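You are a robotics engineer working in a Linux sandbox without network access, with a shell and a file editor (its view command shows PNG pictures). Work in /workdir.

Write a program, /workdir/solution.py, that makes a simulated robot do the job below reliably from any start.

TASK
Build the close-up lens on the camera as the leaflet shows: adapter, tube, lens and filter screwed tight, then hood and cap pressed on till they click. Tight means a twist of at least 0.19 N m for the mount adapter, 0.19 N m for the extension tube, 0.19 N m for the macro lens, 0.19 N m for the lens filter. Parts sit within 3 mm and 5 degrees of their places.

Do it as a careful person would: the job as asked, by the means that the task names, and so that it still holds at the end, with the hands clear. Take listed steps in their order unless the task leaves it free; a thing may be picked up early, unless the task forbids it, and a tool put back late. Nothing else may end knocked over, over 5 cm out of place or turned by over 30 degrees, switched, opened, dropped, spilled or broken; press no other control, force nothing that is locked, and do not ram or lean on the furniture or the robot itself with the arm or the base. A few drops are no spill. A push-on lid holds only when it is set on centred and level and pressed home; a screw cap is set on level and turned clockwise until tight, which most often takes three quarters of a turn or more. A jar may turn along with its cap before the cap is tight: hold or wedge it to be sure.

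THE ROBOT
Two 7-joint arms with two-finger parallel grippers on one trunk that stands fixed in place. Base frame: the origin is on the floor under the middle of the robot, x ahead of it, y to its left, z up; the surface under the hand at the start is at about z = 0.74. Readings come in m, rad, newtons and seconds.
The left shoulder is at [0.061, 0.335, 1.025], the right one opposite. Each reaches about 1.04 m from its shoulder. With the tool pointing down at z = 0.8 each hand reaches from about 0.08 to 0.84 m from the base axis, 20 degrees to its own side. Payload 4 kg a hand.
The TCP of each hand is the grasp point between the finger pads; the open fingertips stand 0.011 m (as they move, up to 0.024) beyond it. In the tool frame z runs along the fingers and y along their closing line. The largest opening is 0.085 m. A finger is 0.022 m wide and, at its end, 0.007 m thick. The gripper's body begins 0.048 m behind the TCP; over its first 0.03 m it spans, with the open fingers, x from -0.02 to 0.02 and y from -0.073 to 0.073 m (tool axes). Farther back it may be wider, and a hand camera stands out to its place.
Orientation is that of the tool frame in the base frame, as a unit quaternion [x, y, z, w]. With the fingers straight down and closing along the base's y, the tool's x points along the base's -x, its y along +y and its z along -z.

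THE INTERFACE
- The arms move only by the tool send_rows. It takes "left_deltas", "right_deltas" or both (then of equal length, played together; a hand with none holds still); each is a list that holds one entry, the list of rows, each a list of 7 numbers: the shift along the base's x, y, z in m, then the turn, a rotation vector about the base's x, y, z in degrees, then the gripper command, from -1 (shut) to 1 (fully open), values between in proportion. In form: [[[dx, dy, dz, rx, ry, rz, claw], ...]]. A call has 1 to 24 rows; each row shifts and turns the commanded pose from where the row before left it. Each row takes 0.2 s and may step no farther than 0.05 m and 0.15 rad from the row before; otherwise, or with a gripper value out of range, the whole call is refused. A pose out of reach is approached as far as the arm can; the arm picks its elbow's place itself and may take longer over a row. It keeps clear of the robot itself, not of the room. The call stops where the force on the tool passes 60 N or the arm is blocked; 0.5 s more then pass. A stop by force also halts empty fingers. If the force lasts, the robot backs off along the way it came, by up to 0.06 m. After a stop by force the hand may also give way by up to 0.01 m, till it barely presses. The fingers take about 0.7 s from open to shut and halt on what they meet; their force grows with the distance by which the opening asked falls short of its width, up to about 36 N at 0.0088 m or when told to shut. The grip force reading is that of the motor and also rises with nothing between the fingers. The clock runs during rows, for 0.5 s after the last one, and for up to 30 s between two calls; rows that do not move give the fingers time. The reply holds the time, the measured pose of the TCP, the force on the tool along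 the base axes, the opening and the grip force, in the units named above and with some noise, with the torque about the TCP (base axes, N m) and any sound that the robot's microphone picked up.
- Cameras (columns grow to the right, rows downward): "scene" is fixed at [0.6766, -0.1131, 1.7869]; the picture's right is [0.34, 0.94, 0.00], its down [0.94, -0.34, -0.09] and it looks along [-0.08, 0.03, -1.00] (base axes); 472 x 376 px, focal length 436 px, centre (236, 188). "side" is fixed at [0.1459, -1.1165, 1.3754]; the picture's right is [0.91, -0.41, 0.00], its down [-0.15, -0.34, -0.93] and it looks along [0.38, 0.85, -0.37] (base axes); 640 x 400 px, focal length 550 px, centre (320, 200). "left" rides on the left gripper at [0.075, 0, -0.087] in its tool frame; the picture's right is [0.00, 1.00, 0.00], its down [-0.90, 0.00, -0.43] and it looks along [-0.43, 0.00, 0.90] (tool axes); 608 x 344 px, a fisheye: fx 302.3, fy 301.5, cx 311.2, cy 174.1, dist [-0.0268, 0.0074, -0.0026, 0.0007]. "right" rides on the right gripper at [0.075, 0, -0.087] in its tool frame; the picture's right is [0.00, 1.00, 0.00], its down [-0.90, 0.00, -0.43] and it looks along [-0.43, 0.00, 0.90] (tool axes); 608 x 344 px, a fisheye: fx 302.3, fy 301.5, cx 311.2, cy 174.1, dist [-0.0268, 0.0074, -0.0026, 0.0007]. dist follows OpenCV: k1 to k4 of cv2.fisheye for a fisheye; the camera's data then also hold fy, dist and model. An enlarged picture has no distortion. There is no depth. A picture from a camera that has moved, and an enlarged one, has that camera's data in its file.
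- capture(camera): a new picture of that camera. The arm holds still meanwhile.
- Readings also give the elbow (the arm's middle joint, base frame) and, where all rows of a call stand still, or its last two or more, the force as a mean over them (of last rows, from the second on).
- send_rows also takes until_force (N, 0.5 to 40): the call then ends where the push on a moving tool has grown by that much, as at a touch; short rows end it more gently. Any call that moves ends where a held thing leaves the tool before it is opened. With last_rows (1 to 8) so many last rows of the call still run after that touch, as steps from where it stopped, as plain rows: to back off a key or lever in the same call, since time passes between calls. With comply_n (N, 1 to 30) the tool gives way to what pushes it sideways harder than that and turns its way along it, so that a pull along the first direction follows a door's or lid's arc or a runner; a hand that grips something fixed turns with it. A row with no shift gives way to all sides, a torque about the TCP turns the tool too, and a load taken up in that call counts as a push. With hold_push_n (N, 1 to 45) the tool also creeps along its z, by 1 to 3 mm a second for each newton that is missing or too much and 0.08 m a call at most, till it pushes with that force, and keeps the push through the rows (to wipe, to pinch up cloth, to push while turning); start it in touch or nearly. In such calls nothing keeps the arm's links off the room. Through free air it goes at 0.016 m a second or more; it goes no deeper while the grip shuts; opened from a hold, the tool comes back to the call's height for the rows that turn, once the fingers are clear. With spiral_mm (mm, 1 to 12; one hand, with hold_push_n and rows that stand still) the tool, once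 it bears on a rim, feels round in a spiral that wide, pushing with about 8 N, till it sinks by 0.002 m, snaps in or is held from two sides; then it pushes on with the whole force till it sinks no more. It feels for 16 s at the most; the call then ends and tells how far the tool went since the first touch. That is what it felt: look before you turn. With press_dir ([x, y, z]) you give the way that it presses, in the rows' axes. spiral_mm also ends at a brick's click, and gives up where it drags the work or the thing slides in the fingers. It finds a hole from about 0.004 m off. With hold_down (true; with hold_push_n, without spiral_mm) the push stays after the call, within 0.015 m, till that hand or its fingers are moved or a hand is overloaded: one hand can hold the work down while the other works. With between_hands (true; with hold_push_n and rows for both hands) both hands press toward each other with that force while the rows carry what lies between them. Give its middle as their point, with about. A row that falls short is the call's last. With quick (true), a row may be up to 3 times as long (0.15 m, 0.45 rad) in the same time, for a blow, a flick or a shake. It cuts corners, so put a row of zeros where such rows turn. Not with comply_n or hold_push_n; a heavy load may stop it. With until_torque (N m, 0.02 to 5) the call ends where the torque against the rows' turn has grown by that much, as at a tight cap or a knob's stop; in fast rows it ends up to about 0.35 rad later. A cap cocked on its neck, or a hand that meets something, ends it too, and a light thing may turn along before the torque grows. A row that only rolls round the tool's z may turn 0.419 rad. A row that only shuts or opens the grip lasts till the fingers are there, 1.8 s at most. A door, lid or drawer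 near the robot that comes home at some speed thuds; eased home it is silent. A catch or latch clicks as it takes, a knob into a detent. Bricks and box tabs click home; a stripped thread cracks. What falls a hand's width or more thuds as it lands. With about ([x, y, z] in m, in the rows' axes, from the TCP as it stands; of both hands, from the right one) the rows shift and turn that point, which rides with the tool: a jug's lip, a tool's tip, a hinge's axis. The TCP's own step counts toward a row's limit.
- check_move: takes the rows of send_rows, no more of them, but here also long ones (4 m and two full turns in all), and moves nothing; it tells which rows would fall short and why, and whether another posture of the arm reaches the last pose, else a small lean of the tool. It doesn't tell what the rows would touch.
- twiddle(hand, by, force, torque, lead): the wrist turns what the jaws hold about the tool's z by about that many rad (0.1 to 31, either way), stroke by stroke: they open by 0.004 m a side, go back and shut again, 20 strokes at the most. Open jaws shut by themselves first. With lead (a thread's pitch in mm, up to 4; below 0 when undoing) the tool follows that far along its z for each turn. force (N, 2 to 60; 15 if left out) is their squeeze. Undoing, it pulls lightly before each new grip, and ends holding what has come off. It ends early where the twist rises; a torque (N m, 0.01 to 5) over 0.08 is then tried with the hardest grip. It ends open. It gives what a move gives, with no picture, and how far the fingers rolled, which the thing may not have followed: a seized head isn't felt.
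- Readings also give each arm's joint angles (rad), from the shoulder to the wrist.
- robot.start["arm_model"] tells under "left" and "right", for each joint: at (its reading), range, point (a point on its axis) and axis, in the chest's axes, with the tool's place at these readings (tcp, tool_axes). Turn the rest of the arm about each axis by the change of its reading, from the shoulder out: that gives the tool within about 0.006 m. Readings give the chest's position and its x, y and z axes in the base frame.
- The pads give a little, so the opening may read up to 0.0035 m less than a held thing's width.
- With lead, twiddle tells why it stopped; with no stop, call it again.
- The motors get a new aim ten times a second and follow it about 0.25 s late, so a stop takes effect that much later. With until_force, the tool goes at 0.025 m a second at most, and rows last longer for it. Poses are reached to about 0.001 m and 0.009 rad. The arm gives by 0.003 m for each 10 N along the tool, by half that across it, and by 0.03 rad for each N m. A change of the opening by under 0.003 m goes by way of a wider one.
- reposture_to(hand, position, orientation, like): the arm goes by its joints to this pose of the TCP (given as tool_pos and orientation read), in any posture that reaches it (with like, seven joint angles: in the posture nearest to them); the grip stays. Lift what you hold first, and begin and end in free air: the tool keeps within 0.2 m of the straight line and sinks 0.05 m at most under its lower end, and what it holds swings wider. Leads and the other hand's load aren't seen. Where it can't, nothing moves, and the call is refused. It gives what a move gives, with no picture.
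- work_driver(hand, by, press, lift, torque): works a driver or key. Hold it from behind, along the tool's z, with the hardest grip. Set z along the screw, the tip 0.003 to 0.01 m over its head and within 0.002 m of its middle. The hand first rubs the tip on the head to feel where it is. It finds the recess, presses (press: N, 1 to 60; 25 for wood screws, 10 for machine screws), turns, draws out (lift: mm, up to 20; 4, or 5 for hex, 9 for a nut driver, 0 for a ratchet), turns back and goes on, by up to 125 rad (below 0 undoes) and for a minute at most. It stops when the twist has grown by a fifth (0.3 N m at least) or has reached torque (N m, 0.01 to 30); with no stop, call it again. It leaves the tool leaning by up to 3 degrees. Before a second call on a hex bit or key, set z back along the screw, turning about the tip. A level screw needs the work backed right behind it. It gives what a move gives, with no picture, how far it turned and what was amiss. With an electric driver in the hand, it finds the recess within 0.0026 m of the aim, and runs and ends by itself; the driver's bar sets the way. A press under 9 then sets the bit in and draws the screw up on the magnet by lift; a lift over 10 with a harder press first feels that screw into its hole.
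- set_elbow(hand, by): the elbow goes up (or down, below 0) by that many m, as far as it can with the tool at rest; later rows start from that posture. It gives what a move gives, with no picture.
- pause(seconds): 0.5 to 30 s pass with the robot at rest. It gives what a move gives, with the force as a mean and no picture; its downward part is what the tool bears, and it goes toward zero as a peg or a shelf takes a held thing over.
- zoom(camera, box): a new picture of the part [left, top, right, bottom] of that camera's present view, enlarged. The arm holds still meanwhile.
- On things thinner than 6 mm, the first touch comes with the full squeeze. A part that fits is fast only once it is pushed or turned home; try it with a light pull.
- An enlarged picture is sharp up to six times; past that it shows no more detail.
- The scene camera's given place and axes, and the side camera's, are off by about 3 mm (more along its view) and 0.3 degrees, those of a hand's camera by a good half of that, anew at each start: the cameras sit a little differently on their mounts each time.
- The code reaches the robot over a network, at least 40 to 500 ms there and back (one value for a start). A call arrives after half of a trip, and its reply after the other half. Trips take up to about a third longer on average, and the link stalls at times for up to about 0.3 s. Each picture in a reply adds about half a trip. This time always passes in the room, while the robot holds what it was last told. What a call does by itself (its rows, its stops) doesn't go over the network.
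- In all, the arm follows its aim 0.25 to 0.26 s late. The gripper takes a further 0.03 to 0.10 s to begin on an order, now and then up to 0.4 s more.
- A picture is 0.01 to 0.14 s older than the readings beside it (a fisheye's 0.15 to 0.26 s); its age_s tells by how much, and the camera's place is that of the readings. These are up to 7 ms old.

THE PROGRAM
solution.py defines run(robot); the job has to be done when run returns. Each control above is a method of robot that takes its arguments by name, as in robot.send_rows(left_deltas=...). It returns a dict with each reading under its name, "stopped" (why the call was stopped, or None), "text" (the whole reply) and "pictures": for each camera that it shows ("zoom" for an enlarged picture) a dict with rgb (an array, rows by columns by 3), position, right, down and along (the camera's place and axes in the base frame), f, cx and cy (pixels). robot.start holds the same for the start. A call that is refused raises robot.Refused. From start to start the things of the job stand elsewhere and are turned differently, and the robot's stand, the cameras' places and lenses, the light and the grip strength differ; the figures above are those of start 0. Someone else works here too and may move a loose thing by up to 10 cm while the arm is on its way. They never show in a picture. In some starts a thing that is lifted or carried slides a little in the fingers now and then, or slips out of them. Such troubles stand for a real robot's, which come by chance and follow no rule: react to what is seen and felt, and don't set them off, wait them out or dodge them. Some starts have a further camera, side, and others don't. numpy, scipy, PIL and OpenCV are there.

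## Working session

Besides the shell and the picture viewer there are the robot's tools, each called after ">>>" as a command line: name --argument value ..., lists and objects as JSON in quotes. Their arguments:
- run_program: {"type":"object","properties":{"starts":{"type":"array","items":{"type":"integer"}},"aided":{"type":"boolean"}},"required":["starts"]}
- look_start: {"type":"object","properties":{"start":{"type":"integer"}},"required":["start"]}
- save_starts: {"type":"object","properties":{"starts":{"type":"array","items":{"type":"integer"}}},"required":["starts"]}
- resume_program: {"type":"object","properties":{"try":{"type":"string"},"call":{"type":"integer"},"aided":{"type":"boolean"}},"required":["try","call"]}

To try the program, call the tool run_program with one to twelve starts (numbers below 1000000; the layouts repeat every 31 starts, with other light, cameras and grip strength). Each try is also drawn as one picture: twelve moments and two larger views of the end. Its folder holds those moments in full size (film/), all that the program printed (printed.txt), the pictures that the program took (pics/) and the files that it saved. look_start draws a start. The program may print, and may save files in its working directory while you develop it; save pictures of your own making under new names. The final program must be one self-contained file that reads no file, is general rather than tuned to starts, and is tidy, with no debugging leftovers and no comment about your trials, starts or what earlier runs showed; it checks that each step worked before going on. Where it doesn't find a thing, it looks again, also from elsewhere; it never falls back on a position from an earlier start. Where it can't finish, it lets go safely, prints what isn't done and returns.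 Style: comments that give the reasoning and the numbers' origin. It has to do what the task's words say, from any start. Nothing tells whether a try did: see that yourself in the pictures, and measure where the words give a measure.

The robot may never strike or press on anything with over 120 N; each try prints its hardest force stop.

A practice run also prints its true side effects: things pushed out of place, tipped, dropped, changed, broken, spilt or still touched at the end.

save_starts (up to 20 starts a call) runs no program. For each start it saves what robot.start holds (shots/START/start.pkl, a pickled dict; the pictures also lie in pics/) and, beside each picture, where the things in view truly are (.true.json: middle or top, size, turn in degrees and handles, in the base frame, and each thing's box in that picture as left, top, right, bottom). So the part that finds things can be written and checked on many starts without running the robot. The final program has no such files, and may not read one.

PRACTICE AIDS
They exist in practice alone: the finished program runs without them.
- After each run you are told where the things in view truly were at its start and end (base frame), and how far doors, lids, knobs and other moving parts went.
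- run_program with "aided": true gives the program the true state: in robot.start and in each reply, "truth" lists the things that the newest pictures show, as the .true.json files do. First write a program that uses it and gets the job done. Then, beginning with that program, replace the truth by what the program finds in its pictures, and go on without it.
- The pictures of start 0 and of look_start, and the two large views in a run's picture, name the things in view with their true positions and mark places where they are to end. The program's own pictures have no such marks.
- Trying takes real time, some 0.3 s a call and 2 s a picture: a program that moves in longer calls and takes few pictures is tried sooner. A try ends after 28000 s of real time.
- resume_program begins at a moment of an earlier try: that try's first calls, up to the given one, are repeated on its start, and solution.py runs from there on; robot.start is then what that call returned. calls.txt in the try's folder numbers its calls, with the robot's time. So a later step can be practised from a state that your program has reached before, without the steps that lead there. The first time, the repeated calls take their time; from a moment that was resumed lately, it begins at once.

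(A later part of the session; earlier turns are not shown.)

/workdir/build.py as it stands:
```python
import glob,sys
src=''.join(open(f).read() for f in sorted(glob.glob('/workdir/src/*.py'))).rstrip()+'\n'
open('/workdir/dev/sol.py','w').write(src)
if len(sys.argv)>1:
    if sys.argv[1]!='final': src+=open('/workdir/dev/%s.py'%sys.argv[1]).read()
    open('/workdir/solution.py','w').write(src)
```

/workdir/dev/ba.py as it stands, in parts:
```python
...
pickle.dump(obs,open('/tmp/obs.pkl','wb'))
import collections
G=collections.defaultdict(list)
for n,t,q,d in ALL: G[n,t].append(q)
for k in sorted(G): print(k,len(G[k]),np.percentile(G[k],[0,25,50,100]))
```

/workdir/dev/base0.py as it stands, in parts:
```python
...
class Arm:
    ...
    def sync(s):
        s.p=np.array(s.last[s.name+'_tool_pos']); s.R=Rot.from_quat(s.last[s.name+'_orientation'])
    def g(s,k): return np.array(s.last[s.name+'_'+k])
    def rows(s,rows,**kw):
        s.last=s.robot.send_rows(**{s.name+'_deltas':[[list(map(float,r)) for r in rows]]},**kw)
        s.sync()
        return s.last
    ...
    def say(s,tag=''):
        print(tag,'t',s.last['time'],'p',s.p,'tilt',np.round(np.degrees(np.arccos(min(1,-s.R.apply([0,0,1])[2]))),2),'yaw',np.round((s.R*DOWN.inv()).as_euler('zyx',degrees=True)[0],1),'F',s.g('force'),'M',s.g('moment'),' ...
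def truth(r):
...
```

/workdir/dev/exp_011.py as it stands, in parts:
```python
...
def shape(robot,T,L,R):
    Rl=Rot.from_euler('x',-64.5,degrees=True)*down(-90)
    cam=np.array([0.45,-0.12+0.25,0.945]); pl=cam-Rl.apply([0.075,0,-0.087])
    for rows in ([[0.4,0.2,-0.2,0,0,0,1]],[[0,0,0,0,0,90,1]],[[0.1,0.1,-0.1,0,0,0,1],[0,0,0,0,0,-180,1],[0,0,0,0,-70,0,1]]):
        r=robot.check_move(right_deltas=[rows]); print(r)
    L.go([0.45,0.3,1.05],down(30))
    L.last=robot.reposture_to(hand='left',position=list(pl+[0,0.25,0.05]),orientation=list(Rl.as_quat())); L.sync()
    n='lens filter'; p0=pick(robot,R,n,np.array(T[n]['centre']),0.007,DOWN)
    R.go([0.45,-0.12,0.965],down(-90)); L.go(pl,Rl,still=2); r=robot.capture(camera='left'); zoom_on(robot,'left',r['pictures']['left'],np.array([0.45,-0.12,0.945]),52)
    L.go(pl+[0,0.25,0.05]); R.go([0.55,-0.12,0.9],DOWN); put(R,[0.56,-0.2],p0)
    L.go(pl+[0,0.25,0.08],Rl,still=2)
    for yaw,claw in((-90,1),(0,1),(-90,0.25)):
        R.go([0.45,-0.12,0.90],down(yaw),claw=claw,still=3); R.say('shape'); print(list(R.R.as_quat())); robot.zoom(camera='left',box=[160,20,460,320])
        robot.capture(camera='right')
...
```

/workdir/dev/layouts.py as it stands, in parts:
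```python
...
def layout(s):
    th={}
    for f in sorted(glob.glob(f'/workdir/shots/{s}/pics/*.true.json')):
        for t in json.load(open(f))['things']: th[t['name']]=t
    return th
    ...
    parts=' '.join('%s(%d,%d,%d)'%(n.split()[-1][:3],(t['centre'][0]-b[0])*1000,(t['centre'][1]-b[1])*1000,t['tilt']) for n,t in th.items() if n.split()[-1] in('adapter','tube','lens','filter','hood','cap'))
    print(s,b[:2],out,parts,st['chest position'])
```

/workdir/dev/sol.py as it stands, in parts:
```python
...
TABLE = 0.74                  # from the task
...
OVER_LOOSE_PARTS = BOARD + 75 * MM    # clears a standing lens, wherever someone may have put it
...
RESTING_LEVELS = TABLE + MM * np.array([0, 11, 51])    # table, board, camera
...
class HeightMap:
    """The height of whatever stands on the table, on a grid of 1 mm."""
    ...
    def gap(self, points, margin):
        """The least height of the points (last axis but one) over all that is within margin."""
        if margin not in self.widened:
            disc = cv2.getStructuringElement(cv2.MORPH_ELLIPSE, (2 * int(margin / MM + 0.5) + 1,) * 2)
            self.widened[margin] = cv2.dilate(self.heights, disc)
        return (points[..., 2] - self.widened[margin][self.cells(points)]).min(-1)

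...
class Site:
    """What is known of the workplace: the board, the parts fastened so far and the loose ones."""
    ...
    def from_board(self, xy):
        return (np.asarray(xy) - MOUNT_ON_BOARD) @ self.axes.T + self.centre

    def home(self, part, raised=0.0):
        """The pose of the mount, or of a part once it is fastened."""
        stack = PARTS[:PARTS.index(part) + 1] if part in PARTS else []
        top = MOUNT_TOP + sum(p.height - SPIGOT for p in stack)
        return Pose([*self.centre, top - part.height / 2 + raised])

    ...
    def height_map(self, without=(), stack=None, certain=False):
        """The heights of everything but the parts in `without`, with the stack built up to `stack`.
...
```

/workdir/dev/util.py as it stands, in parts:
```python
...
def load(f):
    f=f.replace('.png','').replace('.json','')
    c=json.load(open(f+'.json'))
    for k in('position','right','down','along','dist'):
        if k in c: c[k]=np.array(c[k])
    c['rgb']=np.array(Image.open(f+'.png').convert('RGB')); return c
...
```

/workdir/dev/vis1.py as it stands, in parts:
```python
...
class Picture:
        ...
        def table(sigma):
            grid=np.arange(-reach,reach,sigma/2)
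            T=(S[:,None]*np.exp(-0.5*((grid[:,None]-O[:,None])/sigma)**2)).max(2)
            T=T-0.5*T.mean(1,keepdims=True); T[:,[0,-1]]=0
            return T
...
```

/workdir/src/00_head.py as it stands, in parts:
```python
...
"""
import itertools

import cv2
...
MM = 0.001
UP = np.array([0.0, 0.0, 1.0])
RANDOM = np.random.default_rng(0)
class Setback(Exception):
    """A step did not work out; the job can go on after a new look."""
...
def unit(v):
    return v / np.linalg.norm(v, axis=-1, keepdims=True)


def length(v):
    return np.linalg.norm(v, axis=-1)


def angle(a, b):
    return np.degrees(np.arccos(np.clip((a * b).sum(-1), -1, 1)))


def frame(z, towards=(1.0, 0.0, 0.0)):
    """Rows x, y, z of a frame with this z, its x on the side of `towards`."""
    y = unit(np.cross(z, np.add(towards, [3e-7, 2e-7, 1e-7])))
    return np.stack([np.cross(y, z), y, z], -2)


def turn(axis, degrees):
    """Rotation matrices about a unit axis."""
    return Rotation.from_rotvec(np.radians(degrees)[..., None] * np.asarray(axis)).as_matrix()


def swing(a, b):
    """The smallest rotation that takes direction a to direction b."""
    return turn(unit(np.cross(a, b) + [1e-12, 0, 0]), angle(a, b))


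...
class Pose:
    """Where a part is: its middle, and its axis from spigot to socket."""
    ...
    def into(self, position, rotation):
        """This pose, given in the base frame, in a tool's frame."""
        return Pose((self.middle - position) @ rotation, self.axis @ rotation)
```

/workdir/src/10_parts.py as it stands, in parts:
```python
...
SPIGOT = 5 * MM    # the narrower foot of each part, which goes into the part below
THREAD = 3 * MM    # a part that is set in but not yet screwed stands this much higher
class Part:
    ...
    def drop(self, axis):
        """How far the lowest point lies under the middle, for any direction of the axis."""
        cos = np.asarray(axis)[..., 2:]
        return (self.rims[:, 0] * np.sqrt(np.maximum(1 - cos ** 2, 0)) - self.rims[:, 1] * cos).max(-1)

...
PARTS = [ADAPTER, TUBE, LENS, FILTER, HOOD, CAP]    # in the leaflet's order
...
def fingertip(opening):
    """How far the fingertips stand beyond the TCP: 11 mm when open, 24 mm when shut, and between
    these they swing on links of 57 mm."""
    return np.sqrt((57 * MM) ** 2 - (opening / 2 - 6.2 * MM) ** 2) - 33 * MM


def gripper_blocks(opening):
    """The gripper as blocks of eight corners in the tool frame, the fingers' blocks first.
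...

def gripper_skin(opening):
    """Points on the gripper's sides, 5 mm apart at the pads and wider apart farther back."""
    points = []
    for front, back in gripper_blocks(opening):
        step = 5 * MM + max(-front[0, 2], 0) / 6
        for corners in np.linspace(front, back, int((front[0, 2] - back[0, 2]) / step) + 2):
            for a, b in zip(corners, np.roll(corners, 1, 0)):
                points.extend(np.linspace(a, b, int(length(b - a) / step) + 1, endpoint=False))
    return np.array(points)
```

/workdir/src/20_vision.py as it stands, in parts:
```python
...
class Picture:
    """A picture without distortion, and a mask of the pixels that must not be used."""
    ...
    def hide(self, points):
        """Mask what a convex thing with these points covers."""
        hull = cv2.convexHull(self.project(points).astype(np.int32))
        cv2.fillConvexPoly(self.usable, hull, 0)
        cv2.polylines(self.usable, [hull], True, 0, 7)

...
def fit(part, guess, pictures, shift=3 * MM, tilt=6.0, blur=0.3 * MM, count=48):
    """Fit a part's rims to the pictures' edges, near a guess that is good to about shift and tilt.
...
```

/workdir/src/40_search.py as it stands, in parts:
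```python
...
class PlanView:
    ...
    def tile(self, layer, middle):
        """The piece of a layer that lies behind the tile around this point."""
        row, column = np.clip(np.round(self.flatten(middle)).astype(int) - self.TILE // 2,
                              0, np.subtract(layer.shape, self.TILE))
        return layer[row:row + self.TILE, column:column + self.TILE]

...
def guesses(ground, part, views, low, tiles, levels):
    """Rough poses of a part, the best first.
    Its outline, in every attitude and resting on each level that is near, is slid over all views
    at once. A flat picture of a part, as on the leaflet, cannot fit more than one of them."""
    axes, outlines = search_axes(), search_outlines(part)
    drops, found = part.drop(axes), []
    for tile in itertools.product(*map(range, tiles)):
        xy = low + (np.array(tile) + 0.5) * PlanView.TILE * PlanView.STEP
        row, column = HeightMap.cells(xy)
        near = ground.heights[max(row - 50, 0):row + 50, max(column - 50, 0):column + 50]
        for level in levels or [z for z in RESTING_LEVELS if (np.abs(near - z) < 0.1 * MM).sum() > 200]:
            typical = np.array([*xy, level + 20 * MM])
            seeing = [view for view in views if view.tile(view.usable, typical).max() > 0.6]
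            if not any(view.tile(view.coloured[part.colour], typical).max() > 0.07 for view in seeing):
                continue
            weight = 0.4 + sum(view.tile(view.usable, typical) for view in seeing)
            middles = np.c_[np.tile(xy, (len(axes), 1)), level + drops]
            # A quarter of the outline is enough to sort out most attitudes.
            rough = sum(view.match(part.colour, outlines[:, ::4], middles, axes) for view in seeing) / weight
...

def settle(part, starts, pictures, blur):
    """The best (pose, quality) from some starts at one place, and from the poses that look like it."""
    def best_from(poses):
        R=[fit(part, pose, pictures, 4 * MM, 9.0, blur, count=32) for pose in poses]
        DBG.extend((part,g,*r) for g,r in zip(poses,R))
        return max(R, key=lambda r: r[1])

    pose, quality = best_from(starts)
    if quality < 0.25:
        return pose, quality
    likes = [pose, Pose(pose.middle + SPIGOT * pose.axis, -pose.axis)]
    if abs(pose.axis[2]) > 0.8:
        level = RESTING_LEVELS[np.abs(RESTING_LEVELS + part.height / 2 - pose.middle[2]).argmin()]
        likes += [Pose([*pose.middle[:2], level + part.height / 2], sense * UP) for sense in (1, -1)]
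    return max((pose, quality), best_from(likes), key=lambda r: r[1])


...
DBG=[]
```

```bash
cd /workdir && cut -c1-260 runs/012_start31/log.txt | head -70; grep -h "fall short" -r runs/*/printed.txt runs/*/log.txt | cut -c1-500 | head -8
```

```text
shut lens hood t 17.8 p [ 0.7541 -0.0781  0.7833] tilt 13.99 yaw 21.0 F [-0.3 -0.1  0.2] M [-0.03  0.01  0.  ] w 0.0539 gf 27.3 j7 2.688 stop None
lifted t 19.4 p [ 0.7537 -0.0775  0.87  ] tilt 13.99 yaw 21.0 F [-0.2 -0.6  0.1] M [ 0.01  0.05 -0.02] w 0.0539 gf 27.1 j7 2.751 stop None
over t 24.0 p [0.5699 0.0409 0.8   ] tilt 14.27 yaw 20.5 F [ 0.2  0.  -1. ] M [ 0.   -0.01 -0.01] w 0.0539 gf 27.9 j7 2.054 stop None
[0.5703 0.039  0.7956]
touch t 26.3 p [0.5698 0.0397 0.7916] tilt 14.27 yaw 20.5 F [0.1 0.2 0.1] M [-0.04 -0.02 -0.01] w 0.0539 gf 27.6 j7 2.044 stop stopped in row 7 (right hand): the force on the tool changed by as much as was asked; the commanded pose now lies on the row's line, 
    ['heard: snap', "stopped in row 7 (right hand): the force on the tool changed by as much as was asked; the commanded pose now lies on the row's line, as far along as the tool got"] ([0.574, 0.041, 0.775], 85.0, 0, [0.759, 0.79]) ([0.574, 0.041, 0.758], 89.
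released ([0.574, 0.041, 0.775], 85.0, 0, [0.759, 0.79]) ([0.574, 0.041, 0.757], 89.0, 0, [0.751, 0.764])
above t 31.3 p [0.5737 0.0411 0.8197] tilt 0.0 yaw 0.2 F [-0.5  0.4 -0.7] M [0.02 0.   0.01] w 0.046 gf 0.1 j7 2.046 stop None
touch t 33.8 p [0.5742 0.0413 0.8118] tilt 0.0 yaw 0.2 F [-0.5  0.3  1.2] M [-0.04  0.01 -0.01] w 0.046 gf 0.4 j7 2.044 stop stopped in row 7 (right hand): the force on the tool changed by as much as was asked; the commanded pose now lies on the row's line, as
    ([0.574, 0.041, 0.775], 85.0, 0, [0.759, 0.79])
press5 t 35.2 p [0.5742 0.0415 0.8117] tilt 0.11 yaw 0.1 F [-0.3 -0.4  5.2] M [ 0.    0.02 -0.01] w 0.046 gf 0.4 j7 2.04 stop None
     [] ([0.574, 0.042, 0.775], 85.0, 0, [0.759, 0.79]) ([0.574, 0.042, 0.757], 89.0, 0, [0.751, 0.764])
press8 t 36.7 p [0.5743 0.0418 0.8115] tilt 0.23 yaw 0.1 F [-0.8 -1.2  8.1] M [-0.13  0.01 -0.03] w 0.0467 gf 1.7 j7 2.039 stop None
     [] ([0.574, 0.042, 0.774], 85.0, 0, [0.759, 0.79]) ([0.574, 0.042, 0.757], 89.0, 0, [0.751, 0.764])
press11 t 38.1 p [0.5743 0.0423 0.8111] tilt 0.34 yaw 0.1 F [-1.6 -1.  10.9] M [-0.12  0.01 -0.01] w 0.0469 gf 2.3 j7 2.04 stop None
     [] ([0.574, 0.042, 0.774], 85.0, 0, [0.759, 0.79]) ([0.574, 0.042, 0.757], 89.0, 0, [0.751, 0.764])
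press14 t 39.6 p [0.5746 0.0425 0.811 ] tilt 0.36 yaw 0.1 F [-1.  -1.  13.6] M [-0.17  0.05 -0.02] w 0.0469 gf 2.6 j7 2.04 stop None
     [] ([0.574, 0.042, 0.774], 85.0, 0, [0.759, 0.79]) ([0.574, 0.042, 0.757], 89.0, 0, [0.751, 0.764])
press17 t 41.0 p [0.575  0.0428 0.8108] tilt 0.34 yaw 0.1 F [-3.3 -2.  16.7] M [-0.13  0.09 -0.01] w 0.0477 gf 3.7 j7 2.04 stop None
     [] ([0.575, 0.043, 0.774], 85.0, 0, [0.759, 0.79]) ([0.575, 0.043, 0.757], 89.0, 0, [0.751, 0.764])
press20 t 42.5 p [0.5753 0.0432 0.8107] tilt 0.46 yaw 0.1 F [-1.9 -2.  19.7] M [-0.22  0.06 -0.02] w 0.0479 gf 4.8 j7 2.039 stop None
     [] ([0.575, 0.043, 0.774], 85.0, 0, [0.759, 0.79]) ([0.575, 0.043, 0.757], 89.0, 0, [0.751, 0.764])
press24 t 44.0 p [0.5757 0.0432 0.8107] tilt 0.58 yaw 0.1 F [-2.5 -2.4 23.5] M [-0.21  0.08 -0.03] w 0.0485 gf 6.1 j7 2.039 stop None
     [] ([0.576, 0.043, 0.774], 85.0, 0, [0.759, 0.79]) ([0.575, 0.043, 0.757], 89.0, 0, [0.751, 0.764])
press28 t 45.5 p [0.5762 0.0437 0.8105] tilt 0.7 yaw 0.1 F [-3.3 -2.4 27.9] M [-0.28  0.11  0.04] w 0.0491 gf 7.3 j7 2.039 stop None
     [] ([0.576, 0.044, 0.774], 85.0, 0, [0.759, 0.79]) ([0.576, 0.044, 0.757], 89.0, 0, [0.751, 0.764])
press33 t 46.9 p [0.5765 0.0438 0.8101] tilt 0.83 yaw 0.0 F [-3.5 -2.9 33. ] M [-0.34  0.11 -0.02] w 0.0499 gf 9.8 j7 2.037 stop None
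     [] ([0.576, 0.044, 0.774], 85.0, 0, [0.759, 0.79]) ([0.576, 0.044, 0.757], 89.0, 0, [0.751, 0.764])
press38 t 48.4 p [0.5769 0.0444 0.81  ] tilt 0.92 yaw 0.0 F [-5.1 -4.1 38. ] M [-0.36  0.18 -0.01] w 0.0512 gf 12.4 j7 2.037 stop None
     [] ([0.577, 0.044, 0.774], 85.0, 0, [0.758, 0.79]) ([0.577, 0.044, 0.757], 89.0, 0, [0.75, 0.764])
([0.574, 0.042, 0.775], 85.0, 0, [0.759, 0.79]) ([0.574, 0.042, 0.757], 89.0, 0, [0.751, 0.764])
shut hood cap t 64.6 p [ 0.7472 -0.1613  0.7757] tilt 13.87 yaw 13.9 F [ 0.9 -0.3 -1. ] M [-0.04 -0.01  0.03] w 0.0557 gf 27.4 j7 2.578 stop None
lifted t 66.2 p [ 0.7459 -0.1604  0.8699] tilt 14.11 yaw 13.9 F [-0.3  0.   0.2] M [-0.02  0.    0.  ] w 0.0557 gf 27.4 j7 2.642 stop None
over t 70.7 p [0.569  0.0417 0.8189] tilt 14.13 yaw 14.1 F [ 0.4 -0.5 -0.4] M [-0.02 -0.01 -0.02] w 0.0557 gf 27.9 j7 1.981 stop None
[0.57  0.041 0.816]
touch t 72.9 p [0.5683 0.0417 0.8109] tilt 14.11 yaw 13.9 F [1.  0.1 1. ] M [-0.01  0.    0.  ] w 0.0557 gf 27.9 j7 1.969 stop stopped in row 6 (right hand): the force on the tool changed by as much as was asked; the commanded pose now lies on the row's line, 
    ["stopped in row 6 (right hand): the force on the tool changed by as much as was asked; the commanded pose now lies on the row's line, as far along as the tool got"] ([0.572, 0.042, 0.794], 86.0, 1, [0.786, 0.801]) ([0.572, 0.043, 0.775], 85.0, 0, [0.759, 
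released ([0.572, 0.043, 0.793], 86.0, 0, [0.786, 0.8]) ([0.572, 0.042, 0.775], 85.0, 0, [0.759, 0.79])
above t 77.6 p [0.5739 0.0425 0.8305] tilt 0.26 yaw 0.5 F [-0.5  0.4  0. ] M [-0.01  0.    0.  ] w 0.0301 gf 0.0 j7 2.073 stop None
touch t 79.7 p [0.5731 0.0417 0.8238] tilt 0.26 yaw 0.0 F [-0.4 -0.1  1.2] M [ 0.03 -0.01  0.05] w 0.0301 gf 0.2 j7 2.059 stop stopped in row 6 (right hand): the force on the tool changed by as much as was asked; the commanded pose now lies on the row's line, 
    ([0.572, 0.043, 0.793], 86.0, 0, [0.786, 0.8])
press5 t 81.1 p [0.5737 0.0417 0.8237] tilt 0.16 yaw -0.0 F [-0.6 -0.6  6.5] M [0.   0.02 0.03] w 0.0301 gf 0.0 j7 2.061 stop None
     [] ([0.572, 0.043, 0.793], 86.0, 0, [0.786, 0.8]) ([0.573, 0.043, 0.775], 84.0, 0, [0.759, 0.79])
press8 t 82.6 p [0.5737 0.0419 0.8236] tilt 0.11 yaw -0.1 F [ 0.4 -0.3  8.4] M [-0.03 -0.01  0.01] w 0.0301 gf 0.3 j7 2.058 stop None
     [] ([0.572, 0.043, 0.793], 86.0, 0, [0.786, 0.8]) ([0.573, 0.043, 0.774], 84.0, 0, [0.759, 0.79])
press11 t 84.1 p [0.5739 0.042  0.8236] tilt 0.11 yaw -0.1 F [-0.8  0.1 10.3] M [-0.04  0.06  0.01] w 0.0301 gf 0.2 j7 2.058 stop None
     [] ([0.573, 0.043, 0.793], 86.0, 0, [0.786, 0.8]) ([0.573, 0.043, 0.774], 84.0, 0, [0.759, 0.79])
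press14 t 85.5 p [0.5741 0.0422 0.8235] tilt 0.11 yaw -0.1 F [-0.8 -2.1 13.7] M [-0.04  0.09  0.  ] w 0.0307 gf 0.6 j7 2.058 stop None
     [] ([0.573, 0.043, 0.793], 86.0, 0, [0.786, 0.8]) ([0.573, 0.043, 0.774], 84.0, 0, [0.759, 0.79])
press17 t 87.0 p [0.5745 0.0427 0.8235] tilt 0.16 yaw -0.1 F [-1.7 -2.  17.1] M [-0.12  0.11  0.  ] w 0.0307 gf 1.4 j7 2.059 stop None
     [] ([0.573, 0.043, 0.793], 86.0, 0, [0.786, 0.8]) ([0.573, 0.043, 0.774], 84.0, 0, [0.759, 0.79])
press20 t 88.5 p [0.5749 0.043  0.8234] tilt 0.16 yaw -0.1 F [-2.6 -2.3 20.9] M [-0.15  0.14  0.02] w 0.0309 gf 2.6 j7 2.059 stop None
     [] ([0.573, 0.043, 0.793], 86.0, 0, [0.786, 0.8]) ([0.574, 0.043, 0.774], 84.0, 0, [0.759, 0.79])
press24 t 90.0 p [0.5749 0.0432 0.8233] tilt 0.32 yaw -0.1 F [-1.5 -1.  22. ] M [-0.15  0.18  0.01] w 0.0309 gf 2.9 j7 2.058 stop None
     [] ([0.574, 0.044, 0.793], 86.0, 0, [0.786, 0.8]) ([0.574, 0.044, 0.774], 84.0, 0, [0.759, 0.79])
press28 t 91.4 p [0.5755 0.0437 0.8232] tilt 0.26 yaw -0.1 F [-3.2 -2.8 28.6] M [-0.29  0.2   0.  ] w 0.0314 gf 4.1 j7 2.059 stop None
     [] ([0.574, 0.044, 0.793], 86.0, 0, [0.786, 0.8]) ([0.575, 0.044, 0.774], 84.0, 0, [0.759, 0.79])
press33 t 92.9 p [0.576  0.0441 0.8231] tilt 0.36 yaw -0.1 F [-3.5 -1.7 32.9] M [-0.33  0.25 -0.01] w 0.0314 gf 4.1 j7 2.059 stop None
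     ['heard: pop'] ([0.575, 0.044, 0.793], 86.0, 0, [0.786, 0.8]) ([0.575, 0.044, 0.774], 84.0, 0, [0.758, 0.79])
([0.575, 0.045, 0.793], 86.0, 0, [0.786, 0.8]) ([0.575, 0.044, 0.774], 84.0, 0, [0.759, 0.79])
{'stopped': None, 'text': 'right hand would fall short: row 1 (row 1: joint 4 at its end (1 is at the shoulder); short by 0.144 m and 0.0 rad; no clear posture reaches the last pose from here)', 'right hand would fall short': 'row 1 (row 1: joint 4 at its end (1 is at the shoulder); short by 0.144 m and 0.0 rad; no clear posture reaches the last pose from here)', 'truth': [{'name': 'mount adapter', 'centre': [0.541, -0.14, 0.76], 'size': [0.056, 0.056, 0.019], 'yaw': 50.0, 'tilt': 0, 'foot_top_z
{'stopped': None, 'text': 'right hand would fall short: row 1 (row 1: joint 6, 7 at its end (1 is at the shoulder); short by 0.001 m and 0.367 rad; another posture of the arm reaches the last pose)', 'right hand would fall short': 'row 1 (row 1: joint 6, 7 at its end (1 is at the shoulder); short by 0.001 m and 0.367 rad; another posture of the arm reaches the last pose)', 'truth': [{'name': 'mount adapter', 'centre': [0.541, -0.14, 0.76], 'size': [0.056, 0.056, 0.019], 'yaw': 50.0, 'tilt': 0, '
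```

```bash
cd /workdir
python3 - <<'E'
import re
p='/workdir/src/00_head.py'; s=open(p).read()
s=s.replace("import itertools\n","import collections\nimport functools\nimport itertools\n")
s=s.replace("UP = np.array([0.0, 0.0, 1.0])","AHEAD, LEFT, UP = np.eye(3)")
s=s.replace("def frame(z, towards=(1.0, 0.0, 0.0)):","def frame(z, towards=AHEAD):")
open(p,'w').write(s)
p='/workdir/src/10_parts.py'; s=open(p).read()
s=s.replace("def gripper_skin(opening):","@functools.lru_cache(maxsize=None)\ndef gripper_skin(opening):")
open(p,'w').write(s)
p='/workdir/src/40_search.py'; s=open(p).read()
s=s.replace("""        R=[fit(part, pose, pictures, 4 * MM, 9.0, blur, count=32) for pose in poses]
        DBG.extend((part,g,*r) for g,r in zip(poses,R))
        return max(R, key=lambda r: r[1])
""","""        return best_fit(part, poses, pictures, 4 * MM, 9.0, blur, count=32)
""").replace("DBG=[]\n","")
s=s.replace("for level in levels or [z for z in RESTING_LEVELS if (np.abs(near - z) < 0.1 * MM).sum() > 200]:","for level in [*levels, *(z for z in RESTING_LEVELS if (np.abs(near - z) < 0.1 * MM).sum() > 200)]:")
open(p,'w').write(s)
p='/workdir/src/20_vision.py'; s=open(p).read()
s=s.rstrip()+'''


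def best_fit(part, guesses, *arguments, **options):
    """The best (pose, quality) that `fit` reaches from any of several guesses."""
    return max((fit(part, guess, *arguments, **options) for guess in guesses), key=lambda result: result[1])

'''
open(p,'w').write(s)
E
cat > src/50_hand.py <<'E'

# ---------------------------------------------------------------------------------------- hands

FULLY_OPEN = 85 * MM
WRIST, UPPER_ARM, FOREARM = 0.3095, 0.42, 0.314    # from the arm's model; WRIST lies behind the TCP
CAMERA = np.array([0.075, 0, -0.087])              # the hand camera's place and axes in the tool frame
CAMERA_AXES = np.array([[0, 1, 0], [-0.9, 0, -0.43], [-0.43, 0, 0.9]])
HEADROOM = 15 * MM    # kept over everything on the way, since the arm cuts corners


class Link:
    """The robot, with its newest readings."""

    def __init__(self, robot):
        self.robot, self.readings = robot, dict(robot.start)

    def call(self, control, **arguments):
        try:
            reply = getattr(self.robot, control)(**arguments)
        except self.robot.Refused as refusal:
            raise Setback(f"{control} was refused: {refusal}") from None
        self.readings.update(reply)
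        return reply


def leg(start, end, long_way):
    """Positions and rotations, half a row apart, between two tool poses. The tool's z tips straight
    over, while the hand rolls about it the short or the long way round."""
    tip = Rotation.from_matrix(swing(start[1][:, 2], end[1][:, 2]))
    roll = Rotation.from_matrix((tip.as_matrix() @ start[1]).T @ end[1]).as_rotvec()[2]
    roll -= long_way * np.copysign(2 * np.pi, roll)
    rows = int(max(length(end[0] - start[0]) / 0.04, np.hypot(tip.magnitude(), roll) / 0.135)) + 1
    share = np.linspace(0, 1, 2 * rows + 1)[:, None]
    return (start[0] + share * (end[0] - start[0]),
            Rotation.from_rotvec(share * tip.as_rotvec()).as_matrix() @ start[1]
            @ Rotation.from_rotvec(share * roll * UP).as_matrix())


def placed(points, positions, rotations):
    """Points of the tool frame in the base frame, for each of several tool poses."""
    return positions[..., None, :] + points @ np.swapaxes(rotations, -1, -2)


class Hand:
    """One arm with its gripper and camera. A tool pose is a pair (position, rotation matrix)."""

    def __init__(self, link, name):
        self.link, self.name = link, name
        self.side = 1 if name == "left" else -1
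        start = link.robot.start
        joints = start["arm_model"][name]["point"]
        self.shoulder = np.add(start["chest position"], [*joints[0][:2], joints[1][2]])
        self.lens = start["pictures"][name]
        self.easy_posture = list(start[name + "_joint angles"])
        self.parking = np.array([0.35, 0.45 * self.side, 1.08]), frame(-UP, -self.side * LEFT).T
        self.camera_error = np.zeros(3)
        self.opening = FULLY_OPEN    # what the fingers were last told
        self.part = self.grip = None    # the part in the hand, and its pose in the tool frame

    def reading(self, name):
        return np.array(self.link.readings[f"{self.name}_{name}"], float)

    @property
    def position(self):
        return self.reading("tool_pos")

    @property
    def rotation(self):
        return Rotation.from_quat(self.reading("orientation")).as_matrix()

    @property
    def pose(self):
        return self.position, self.rotation

    @property
    def parked(self):
        return length(self.position - self.parking[0]) < 0.03

    def spans(self, part):
        """Whether the fingers stand as wide as this part; the pads give by up to 3.5 mm."""
        return -4 * MM < self.reading("grip_width") - 2 * part.radius < 2.5 * MM

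    # Reach

    def posture(self, positions, rotations):
        """With the elbow straight up: the distance from shoulder to wrist, the wrist's bend, and the
        hand's roll away from the last joint's limit, where the camera points back along the forearm."""
        line = positions - WRIST * rotations[..., 2] - self.shoulder
        along, reach = unit(line), np.clip(length(line), 0.2, 0.733)[..., None]
        to_elbow = (UPPER_ARM ** 2 - FOREARM ** 2 + reach ** 2) / (2 * reach)
        rise = np.sqrt(UPPER_ARM ** 2 - to_elbow ** 2)
        back = unit((to_elbow - reach) * along + rise * unit(UP - along * along[..., 2:]))
        roll = np.arctan2((back * rotations[..., 1]).sum(-1), (back * rotations[..., 0]).sum(-1))
        return length(line), angle(-back, rotations[..., 2]), self.side * np.degrees(roll) % 360

    def strain(self, positions, rotations):
        """A cost for each tool pose: 0 where it is easy, infinite where it is out of reach.

        The arm is straight at 0.734 m and the wrist bends by 117 degrees at most. The elbow really
        stands up to 45 degrees outward, which widens the band of rolls that cannot be reached."""
        reach, bend, roll = self.posture(positions, rotations)
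        cost = (np.maximum(np.abs(reach - 0.52) - 0.17, 0) / 0.025 + np.maximum(np.abs(bend - 60) - 35, 0) / 12
                + np.maximum(np.abs(roll - 150) - 100, 0) / 50)
        able = (reach > 0.3) & (reach < 0.722) & (bend > 12) & (bend < 110) & (roll > 10) & (roll < 305)
        return np.where(able, cost, np.inf)

    # Moving

    def row(self, shift=(0, 0, 0), twist=(0, 0, 0)):
        return [*map(float, shift), *map(float, twist), float(2 * self.opening / FULLY_OPEN - 1)]

    def rows(self, poses, step, sweep=0.14):
        """Rows through these tool poses, each at most `step` m and `sweep` rad."""
        rows = []
        for (p0, r0), (p1, r1) in zip([self.pose] + poses, poses):
            twist = Rotation.from_matrix(r1 @ r0.T).as_rotvec()
            count = int(np.ceil(max(length(p1 - p0) / step, length(twist) / sweep) - 1e-6))
            rows += [self.row((p1 - p0) / count, np.degrees(twist) / count) for _ in range(count)]
        return rows

    def send(self, rows, **options):
        """Play rows. Returns whether they ended at a touch that `until_force` asked for."""
        for first in range(0, len(rows), 24):
            stopped = self.link.call("send_rows", **{self.name + "_deltas": [rows[first:first + 24]]},
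                                     **options)["stopped"]
            self.check_load()
            if stopped and "as much as was asked" not in stopped:
                raise Setback(stopped)
            if stopped:
                return True
        return False

    def check_load(self):
        if self.part and self.reading("grip_width") < 2 * self.part.radius - 8 * MM:
            part, self.part = self.part, None
            raise Setback(f"the {part.name} slipped out of the {self.name} hand")

    def follow(self, poses, step=0.045, **options):
        """Move through tool poses, then rest for two rows, as long as a picture may lag."""
        return self.send(self.rows(poses, step) + [self.row()] * 2, **options)

    def creep(self, position, rotation):
        """Move straight to a tool pose among things, giving up at a touch."""
        if self.follow([(position, rotation)], 10 * MM, until_force=5):
            raise Setback(f"the {self.name} hand met something")

    def trim(self, position, rotation):
        """Take out the millimetre or so by which a move falls short."""
        for _ in range(3):
            if length(self.position - position) > 0.3 * MM or angle(self.rotation[:, 2], rotation[:, 2]) > 0.3:
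                self.creep(position, rotation)

    def set_opening(self, opening):
        self.opening = min(opening, FULLY_OPEN)
        self.send([self.row()])

    def let_go(self, opening):
        self.part = None
        self.set_opening(opening)

    # Finding a way

    def skin(self):
        if self.part:
            return np.r_[gripper_skin(2 * self.part.radius), self.part.skin(self.grip, 8 * MM)]
        return gripper_skin(FULLY_OPEN)

    def lifted(self, positions, rotations, heights):
        """The tool poses of a leg that is raised over all in its way, with an upright rise and descent."""
        points = placed(self.skin(), positions, rotations)
        lift = np.maximum(HEADROOM - heights.gap(points, 10 * MM), OVER_LOOSE_PARTS - points[..., 2].min(-1))
        lift = np.lib.stride_tricks.sliding_window_view(np.pad(np.maximum(lift, 0), 1), 3).max(1)
        z = positions[:, 2] + lift
        z = np.minimum(np.maximum.accumulate(z), np.maximum.accumulate(z[::-1])[::-1])
        return [*zip(np.c_[positions[:, :2], z][::2], rotations[::2]), (positions[-1], rotations[-1])]

    def can_follow(self, poses):
        """Ask the robot; it takes 24 long rows, so the middle of a long way is thinned out."""
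        if len(poses) > 24:
            poses = [poses[i] for i in np.linspace(0, len(poses) - 5, 20).astype(int)] + poses[-4:]
        rows = self.rows(poses, 1.0, np.pi) or [self.row()]
        return "fall short" not in self.link.call("check_move", **{self.name + "_deltas": [rows]})["text"]

    def way_to(self, goal, heights, onward=()):
        """Tool poses that lead to a goal from where the hand can go `onward`, or None."""
        def legs(start, end):
            return sorted((leg(start, end, long_way) for long_way in (False, True)),
                          key=lambda poses: np.isinf(self.strain(*poses)).sum() + 0.02 * len(poses[0]))

        midway = np.array([0.45, 0.2 * self.side, 1.0]), self.parking[1]
        direct = [[one] for one in legs(self.pose, goal)]
        for choice in direct + [[first, legs(midway, goal)[0]] for first in legs(self.pose, midway)]:
            way = [pose for one in choice for pose in self.lifted(*one, heights)]
            if self.can_follow(way + list(onward)):
                return way
        return None

    def park(self, heights):
        if self.parked:
            return
        way = self.way_to(self.parking, heights)
        if way:
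            self.follow(way)
            return
        # The arm has got into an awkward posture. Its joints can undo that, high over the table.
        self.follow([(np.array([*self.position[:2] - [0.05, 0], 1.05]), self.rotation)])
        self.link.call("reposture_to", hand=self.name, position=self.parking[0].tolist(), like=self.easy_posture,
                       orientation=Rotation.from_matrix(self.parking[1]).as_quat().tolist())

    # Seeing

    def zoom(self, box):
        """An enlarged picture, corrected for the camera's error and with the fingers masked."""
        shot = self.link.call("zoom", camera=self.name, box=[int(edge) for edge in box])["pictures"]["zoom"]
        picture = Picture(shot, self.rotation @ self.camera_error)
        for block in gripper_blocks(self.reading("grip_width"))[:9]:
            picture.hide(placed(block.reshape(-1, 3), *self.pose))
        return picture

    def look(self, target, radius):
        """A picture of a ball around the target. In a fisheye, pixels go with the angle off the axis."""
        sight = CAMERA_AXES @ ((target - self.position) @ self.rotation - CAMERA)
        focal, size = self.lens["f"], np.array(self.lens["rgb"].shape[1::-1])
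        pixel = [self.lens["cx"], self.lens["cy"]] + focal * np.radians(angle(unit(sight), UP)) * unit(sight[:2])
        half = int(np.clip(focal * np.arctan(radius / length(sight)), size[0] / 12, size[1] / 2))
        pixel = np.clip(np.round(pixel), half, size - half)
        return self.zoom([*pixel - half, *pixel + half])

E
cat > src/60_plan.py <<'E'

# ------------------------------------------------------------------------------------- planning

HOVER = 65 * MM    # the hand stops this far from a grip, to look and then to creep in
AROUND = turn(UP, np.arange(0, 360, 10))
STEEPEST = 75      # with the tool tilted further, the elbow would come near the table

# A way for a hand to stand at a part: its tool pose, the fingers' opening and the direction out of there.
Stance = collections.namedtuple("Stance", "cost hand position rotation opening exit")


def cheapest_first(stances):
    return sorted(stances, key=lambda stance: stance.cost)


@functools.lru_cache(maxsize=None)
def grips(part):
    """The ways to hold a part by its flank, as (cost, pose in the tool frame), the firmest first."""
    tip, found = fingertip(2 * part.radius), []
    flank = np.arange(SPIGOT, part.height, 0.5 * MM) - part.height / 2
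    leans = np.array([0, 7, 14, 22, 30, 40, 50, 60, 70, 80])
    for lean in np.radians(np.unique(np.r_[leans, 90, 180 - leans, 180 + leans, 270, 360 - leans] % 360)):
        axis = np.array([np.sin(lean), 0, -np.cos(lean)])
        # Some point of the axis lies on the fingertips' edge or, for a grip from the side, behind it.
        spots = [(x, 0) for x in (0, -4, 4, -8, 8)] if abs(axis[2]) > 0.55 else [(0, 0), (0, 7), (0, 14)]
        for (x, depth), along in itertools.product(spots, np.arange(3 * MM, part.height, max(2 * MM, part.height / 9))):
            grip = Pose(np.array([x * MM, 0, tip - depth * MM]) + (part.height / 2 - along) * axis, axis)
            line = grip.middle + flank[:, None] * axis
            touching = line[(np.abs(line[:, 0]) < 10.5 * MM) & (line[:, 2] < tip)]
            # 42 mm behind the tips the fingers' links stand inward, and the palm is 48 mm behind the TCP.
            if len(touching) >= 8 and line[:, 2].min() > tip - 40 * MM and grip.middle[2] - part.drop(axis) > -44 * MM:
                middle = touching.mean(0)
                found.append((20 / len(touching) + (middle[0] / (7 * MM)) ** 2 + 2 * MM / (tip - touching[:, 2].min())
                              + length(middle - grip.middle) / (40 * MM), grip))
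    return sorted(found, key=lambda item: item[0])


def tool_poses(grip, pose):
    """The tool poses, all round the part's axis, that have a part held as `grip` at `pose`."""
    rotations = frame(pose.axis, UP + 0.1 * AHEAD).T @ AROUND @ frame(grip.axis)
    return pose.middle - rotations @ grip.middle, rotations


def stances(hand, part, grip, pose, heights, limit=np.inf):
    """The stances under a cost limit in which a hand can take or leave a part, the cheapest first."""
    positions, rotations = tool_poses(grip, pose)
    tilts = angle(rotations[..., 2], -UP)
    if tilts.min() > min(STEEPEST, 20 * limit):
        return []
    # The way out is as nearly upward as the part between the fingers allows.
    exits = unit(UP - 0.999 * rotations[..., 1] * rotations[..., 2:, 1])
    cost = np.where(tilts < STEEPEST, tilts / 20 + 4 * (1 - exits[:, 2]), np.inf) + np.maximum(
        hand.strain(positions, rotations), hand.strain(positions + HOVER * exits, rotations))
    room, found = np.where(cost < limit, HeightMap.MARGINS[-1], 0), []

    def narrowed(room, opening, out):
        room, left = room.copy(), room > 0
        if left.any():
            points = placed(gripper_skin(opening), positions[left] + out * exits[left], rotations[left])
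            room[left] = np.minimum(room[left], heights.room(points))
        return room

    room = narrowed(room, 2 * part.radius, 0)
    for extra, penalty in ((18 * MM, 0.0), (8 * MM, 1.2)):
        opening, open_room = 2 * part.radius + extra, room
        for out in (0, HOVER / 3, HOVER):
            open_room = narrowed(open_room, opening, out)
        total = cost + penalty + 5 * MM / np.maximum(open_room, 1e-9) - 0.5
        found += [Stance(total[i], hand, positions[i], rotations[i], opening, exits[i])
                  for i in np.flatnonzero(total < min(limit, 100))]
    return cheapest_first(found)


def viewpoints(hand, target, seen_at, camera_side, heights):
    """Stances that have the target at `seen_at` in the tool frame and the camera about on the given
    side of the hand. The tool leans outward where it could not reach otherwise."""
    leans = np.repeat(np.arange(0, 50, 7), len(AROUND))
    outward = unit((target - hand.shoulder) * [1, 1, 0])
    rotations = turn(np.cross(outward, UP), leans) @ frame(-UP, camera_side).T @ np.tile(AROUND, (8, 1, 1))
    positions = target - rotations @ seen_at
    points = placed(gripper_skin(FULLY_OPEN), positions, rotations)
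    free = (heights.gap(points, 10 * MM) > HEADROOM) & (points[..., 2].min(-1) > OVER_LOOSE_PARTS)
    sight = target + np.linspace(0.3, 1, 20)[:, None] * (positions + rotations @ CAMERA - target)[:, None]
    cost = (hand.strain(positions, rotations) + leans / 14 + angle(rotations[..., 0], unit(camera_side)) / 20
            + 3 * (heights.gap(sight, 10 * MM) < 0))
    return cheapest_first(Stance(cost[i], hand, positions[i], rotations[i], FULLY_OPEN, 0 * UP)
                          for i in np.flatnonzero(free & np.isfinite(cost)))


def free_spot(site, avoid=()):
    """A place on the table before the board, in easy reach of both hands and away from other parts."""
    front = site.from_board([-0.12, 0])[0]
    spots = np.array([(front - back, y) for back in (0.075, 0.12) for y in np.arange(-0.24, 0.25, 0.04)])
    taken = np.array([(9.0, 9.0), *avoid, *(pose.middle[:2] for pose in site.loose.values())])
    space = np.minimum(length(spots[:, None] - taken).min(1), 0.14)
    return spots[np.argmax(space - 0.1 * np.abs(spots[:, 1]) + 0.1 * spots[:, 0])]


def destinations(site, hand, part, spot):
    """Where a hand may take a part, as (name, pose, cost of the handling that is still to come)."""
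    standing = [*spot, TABLE + part.height / 2]
    due = [("stack", site.home(part, THREAD * part.screwed), 0)] if part is PARTS[len(site.built)] else []
    # A part that is longer than its radius lies still on its side; a flat ring would fall over.
    return due + [("table", Pose(standing), 5), ("other hand", None, 7), ("table", Pose(standing, -UP), 13),
                  ("table", Pose([*spot, TABLE + part.radius], hand.side * LEFT), 9 + 8 * (part.height < part.radius))]


def deliveries(site, hand, part, grip, spot, heights, limit=np.inf):
    """The cheapest thing to do with a part held as `grip`: (cost, name, pose, stances), or None."""
    best = None
    for name, pose, later in destinations(site, hand, part, spot):
        if later >= limit:
            continue
        if pose:
            ways = stances(hand, part, grip, pose, heights, limit - later)
            cost = later + ways[0].cost if ways else np.inf
        else:    # the other hand takes it by the socket, which must point away from this one
            ways, askew = [], angle(grip.axis, UP)
            cost = later + askew / 10 if askew < 25 else np.inf
        if cost < limit:
            best, limit = (cost, name, pose, ways), cost
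    return best


def pickups(site, hands, part, pose, heights, spot):
    """Stances to pick a part up, priced with all that has to follow, the cheapest first."""
    found, limit = [], 40.0
    for firmness, grip in grips(part):
        for hand in hands:
            ways = stances(hand, part, grip, pose, heights, limit - firmness)
            then = ways and deliveries(site, hand, part, grip, spot, heights, limit - firmness - ways[0].cost)
            if then:
                found += [way._replace(cost=firmness + way.cost + then[0]) for way in ways[:8]]
                limit = min(limit, firmness + ways[0].cost + then[0] + 0.5)
    return cheapest_first(found)

E
python3 build.py
cat > dev/t4.py <<'E'
# planner over all layouts, with truth poses (axis guessed from the board's edge)
from dv import *
from layouts import layout
import multiprocessing as mp
class Fake:
    def __init__(s,n): s.start=pickle.load(open(f'/workdir/shots/{n}/start.pkl','rb'))
def true_pose(t,b):
    c=np.array(t['centre']); d=c[:2]-b[:2]; tl=np.radians(t['tilt'])
    o=np.array([np.sign(d[0]),0,0.]) if abs(d[0])-.12>abs(d[1])-.3 else np.array([0,np.sign(d[1]),0.])
    return Pose(c,np.cos(tl)*UP+np.sin(tl)*o)
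def one(n):
    th=layout(n); b=np.array(th['lens parts board']['centre']); site=Site(b[:2],0.); link=Link(Fake(n)); hands=[Hand(link,k) for k in('left','right')]
    site.loose={p:true_pose(th[p.name],b) for p in PARTS}; out='%2d'%n
    for part in PARTS:
        pose=site.loose.pop(part); out+=' |'+part.name.split()[1][:3]
        for k in range(3):
            t0=time.time(); H=site.height_map(); spot=free_spot(site); W=pickups(site,hands,part,pose,H,spot)
            if not W: out+=' NONE'; break
            w=W[0]; g=pose.into(w.position,w.rotation); d=deliveries(site,w.hand,part,g,spot,H)
            out+=' %s%.1f t%d a%d o%d>%s(%.0fs)'%(w.hand.name[0],w.cost,angle(w.rotation[:,2],-UP),np.degrees(np.arctan2(g.axis[0],-g.axis[2])),round((w.opening-2*part.radius)*1000),d[1][0],time.time()-t0)
            if d[1]!='table': break
            pose=d[2]
        site.built.append(part)
    return out
if __name__=='__main__':
    with mp.Pool(2) as pool:
        for r in pool.imap(one,[int(a) for a in sys.argv[1:]] or range(31)): print(r,flush=True)
E
OMP_NUM_THREADS=1 OPENBLAS_NUM_THREADS=1 timeout 560 python3 dev/t4.py
```

```text
 0 |ada r1.1 t0 a0 o18>s(6s) |tub l1.6 t6 a7 o18>s(8s) |len r0.6 t0 a0 o18>s(3s) |fil r2.4 t0 a0 o18>s(5s) |hoo r2.6 t6 a7 o18>s(6s) |cap r4.3 t6 a7 o18>s(11s)
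 1 |ada r2.0 t0 a0 o18>s(6s) |tub r0.5 t0 a0 o18>s(4s) |len r2.0 t14 a14 o18>s(4s) |fil r2.2 t0 a0 o18>s(5s) |hoo r1.7 t6 a7 o18>s(16s) |cap r4.9 t20 a-6 o18>s(13s)
 2 |ada l1.1 t0 a0 o18>s(4s) |tub r1.9 t6 a7 o18>s(9s) |len l0.6 t0 a0 o18>s(4s) |fil l5.1 t1 a22 o18>s(7s) |hoo l2.8 t8 a29 o18>s(8s) |cap r4.9 t6 a7 o18>s(16s)
 3 |ada r1.2 t0 a0 o18>s(3s) |tub r2.2 t8 a-22 o18>s(15s) |len r4.1 t32 a40 o18>s(7s) |fil r3.5 t6 a7 o18>s(14s) |hoo r2.1 t6 a7 o18>s(13s) |cap r4.7 t6 a7 o18>s(12s)
 4 |ada r2.8 t14 a14 o18>s(11s) |tub l0.8 t0 a0 o18>s(3s) |len l1.4 t6 a7 o18>s(7s) |fil l2.2 t0 a0 o18>s(6s) |hoo l1.8 t7 a7 o18>s(10s) |cap l4.0 t0 a0 o18>s(13s)
 5 |ada r1.5 t7 a0 o18>s(7s) |tub l0.5 t0 a0 o18>s(3s) |len r0.6 t0 a0 o18>s(3s) |fil l2.3 t0 a0 o18>s(4s) |hoo l2.5 t5 a22 o18>s(8s) |cap r3.3 t0 a0 o18>s(17s)
 6 |ada l1.1 t0 a0 o18>s(6s) |tub r1.4 t17 a0 o18>s(12s) |len r0.6 t0 a0 o18>s(3s) |fil l3.5 t6 a7 o18>s(9s) |hoo r1.4 t0 a0 o18>s(6s) |cap r3.3 t0 a0 o18>s(12s)
 7 |ada r1.9 t0 a0 o18>s(8s) |tub l1.8 t0 a-22 o18>s(13s) |len l0.9 t0 a0 o18>s(5s) |fil l6.7 t20 a40 o18>s(4s) |hoo l1.6 t6 a7 o18>s(12s) |cap r5.4 t6 a7 o18>s(15s)
 8 |ada r1.4 t0 a0 o18>s(4s) |tub l1.0 t0 a0 o18>s(7s) |len l0.6 t0 a0 o18>s(3s) |fil l2.2 t0 a0 o18>s(3s) |hoo l2.8 t7 a29 o18>s(6s) |cap r4.9 t6 a7 o18>s(19s)
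 9 |ada r1.1 t0 a0 o18>s(6s) |tub l1.9 t2 a-22 o18>s(8s) |len r4.9 t11 a70 o18>s(6s) |fil r2.2 t0 a0 o18>s(4s) |hoo l2.3 t14 a14 o18>s(13s) |cap r5.6 t3 a22 o18>s(10s)
10 |ada r1.1 t0 a0 o18>s(3s) |tub r1.4 t6 a7 o18>s(4s) |len r0.6 t0 a0 o18>s(4s) |fil r4.3 t28 a0 o18>s(12s) |hoo l2.3 t14 a14 o18>s(8s) |cap r4.3 t6 a7 o18>s(23s)
11 |ada r2.8 t6 a14 o18>s(7s) |tub r1.4 t17 a0 o18>s(13s) |len r0.6 t0 a0 o18>s(3s) |fil r4.2 t29 a0 o18>s(12s) |hoo l1.0 t0 a0 o18>s(7s) |cap r3.3 t0 a0 o18>s(17s)
12 |ada l2.2 t19 a0 o18>s(12s) |tub l1.6 t5 a14 o18>s(5s) |len l1.5 t17 a0 o18>s(8s) |fil l2.2 t0 a0 o18>s(4s) |hoo l0.7 t0 a0 o18>s(5s) |cap l3.9 t0 a0 o18>s(20s)
13 |ada l2.3 t22 a0 o18>s(10s) |tub r2.1 t27 a0 o18>s(20s) |len l5.5 t14 a70 o18>s(9s) |fil r2.2 t0 a0 o18>s(6s) |hoo l1.0 t0 a0 o18>s(7s) |cap r4.9 t0 a7 o18>s(10s)
14 |ada r1.4 t0 a0 o18>s(5s) |tub l0.5 t0 a0 o18>s(3s) |len l0.6 t0 a0 o18>s(4s) |fil l2.2 t0 a0 o18>s(3s) |hoo l0.7 t0 a0 o18>s(7s) |cap l3.3 t0 a0 o18>s(18s)
15 |ada l1.1 t0 a0 o18>s(4s) |tub r2.6 t14 a14 o18>s(8s) |len l2.0 t14 a14 o18>s(11s) |fil l2.2 t0 a0 o18>s(3s) |hoo l2.9 t11 a30 o18>s(6s) |cap l3.9 t0 a-6 o18>s(16s)
16 |ada r1.1 t0 a0 o18>s(3s) |tub r1.8 t22 a0 o18>s(13s) |len r1.4 t6 a7 o18>s(3s) |fil l3.7 t6 a7 o18>s(6s) |hoo l2.0 t6 a7 o18>s(11s) |cap r4.5 t6 a7 o18>s(20s)
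17 |ada r1.1 t0 a0 o18>s(3s) |tub r2.1 t28 a0 o18>s(16s) |len r1.4 t6 a7 o18>s(4s) |fil l3.7 t6 a7 o18>s(7s) |hoo l2.3 t14 a14 o18>s(5s) |cap r5.6 t20 a-6 o18>s(12s)
18 |ada r2.1 t6 a7 o18>s(12s) |tub l1.6 t6 a7 o18>s(6s) |len r1.4 t6 a7 o18>s(4s) |fil r2.4 t0 a0 o18>s(4s) |hoo r3.5 t22 a29 o18>s(7s) |cap r4.3 t6 a7 o18>s(15s)
19 |ada l2.2 t19 a0 o18>s(12s) |tub l3.5 t4 a29 o18>s(8s) |len l4.2 t5 a59 o18>s(8s) |fil l2.2 t0 a0 o18>s(4s) |hoo l1.8 t3 a-14 o18>s(14s) |cap l4.3 t7 a7 o18>s(23s)
20 |ada r1.4 t0 a0 o18>s(6s) |tub l2.7 t9 a29 o18>s(8s) |len r1.4 t6 a-6 o18>s(5s) |fil l2.2 t0 a0 o18>s(6s) |hoo l0.7 t0 a0 o18>s(7s) |cap l7.5 t14 a29 o18>s(11s)
```

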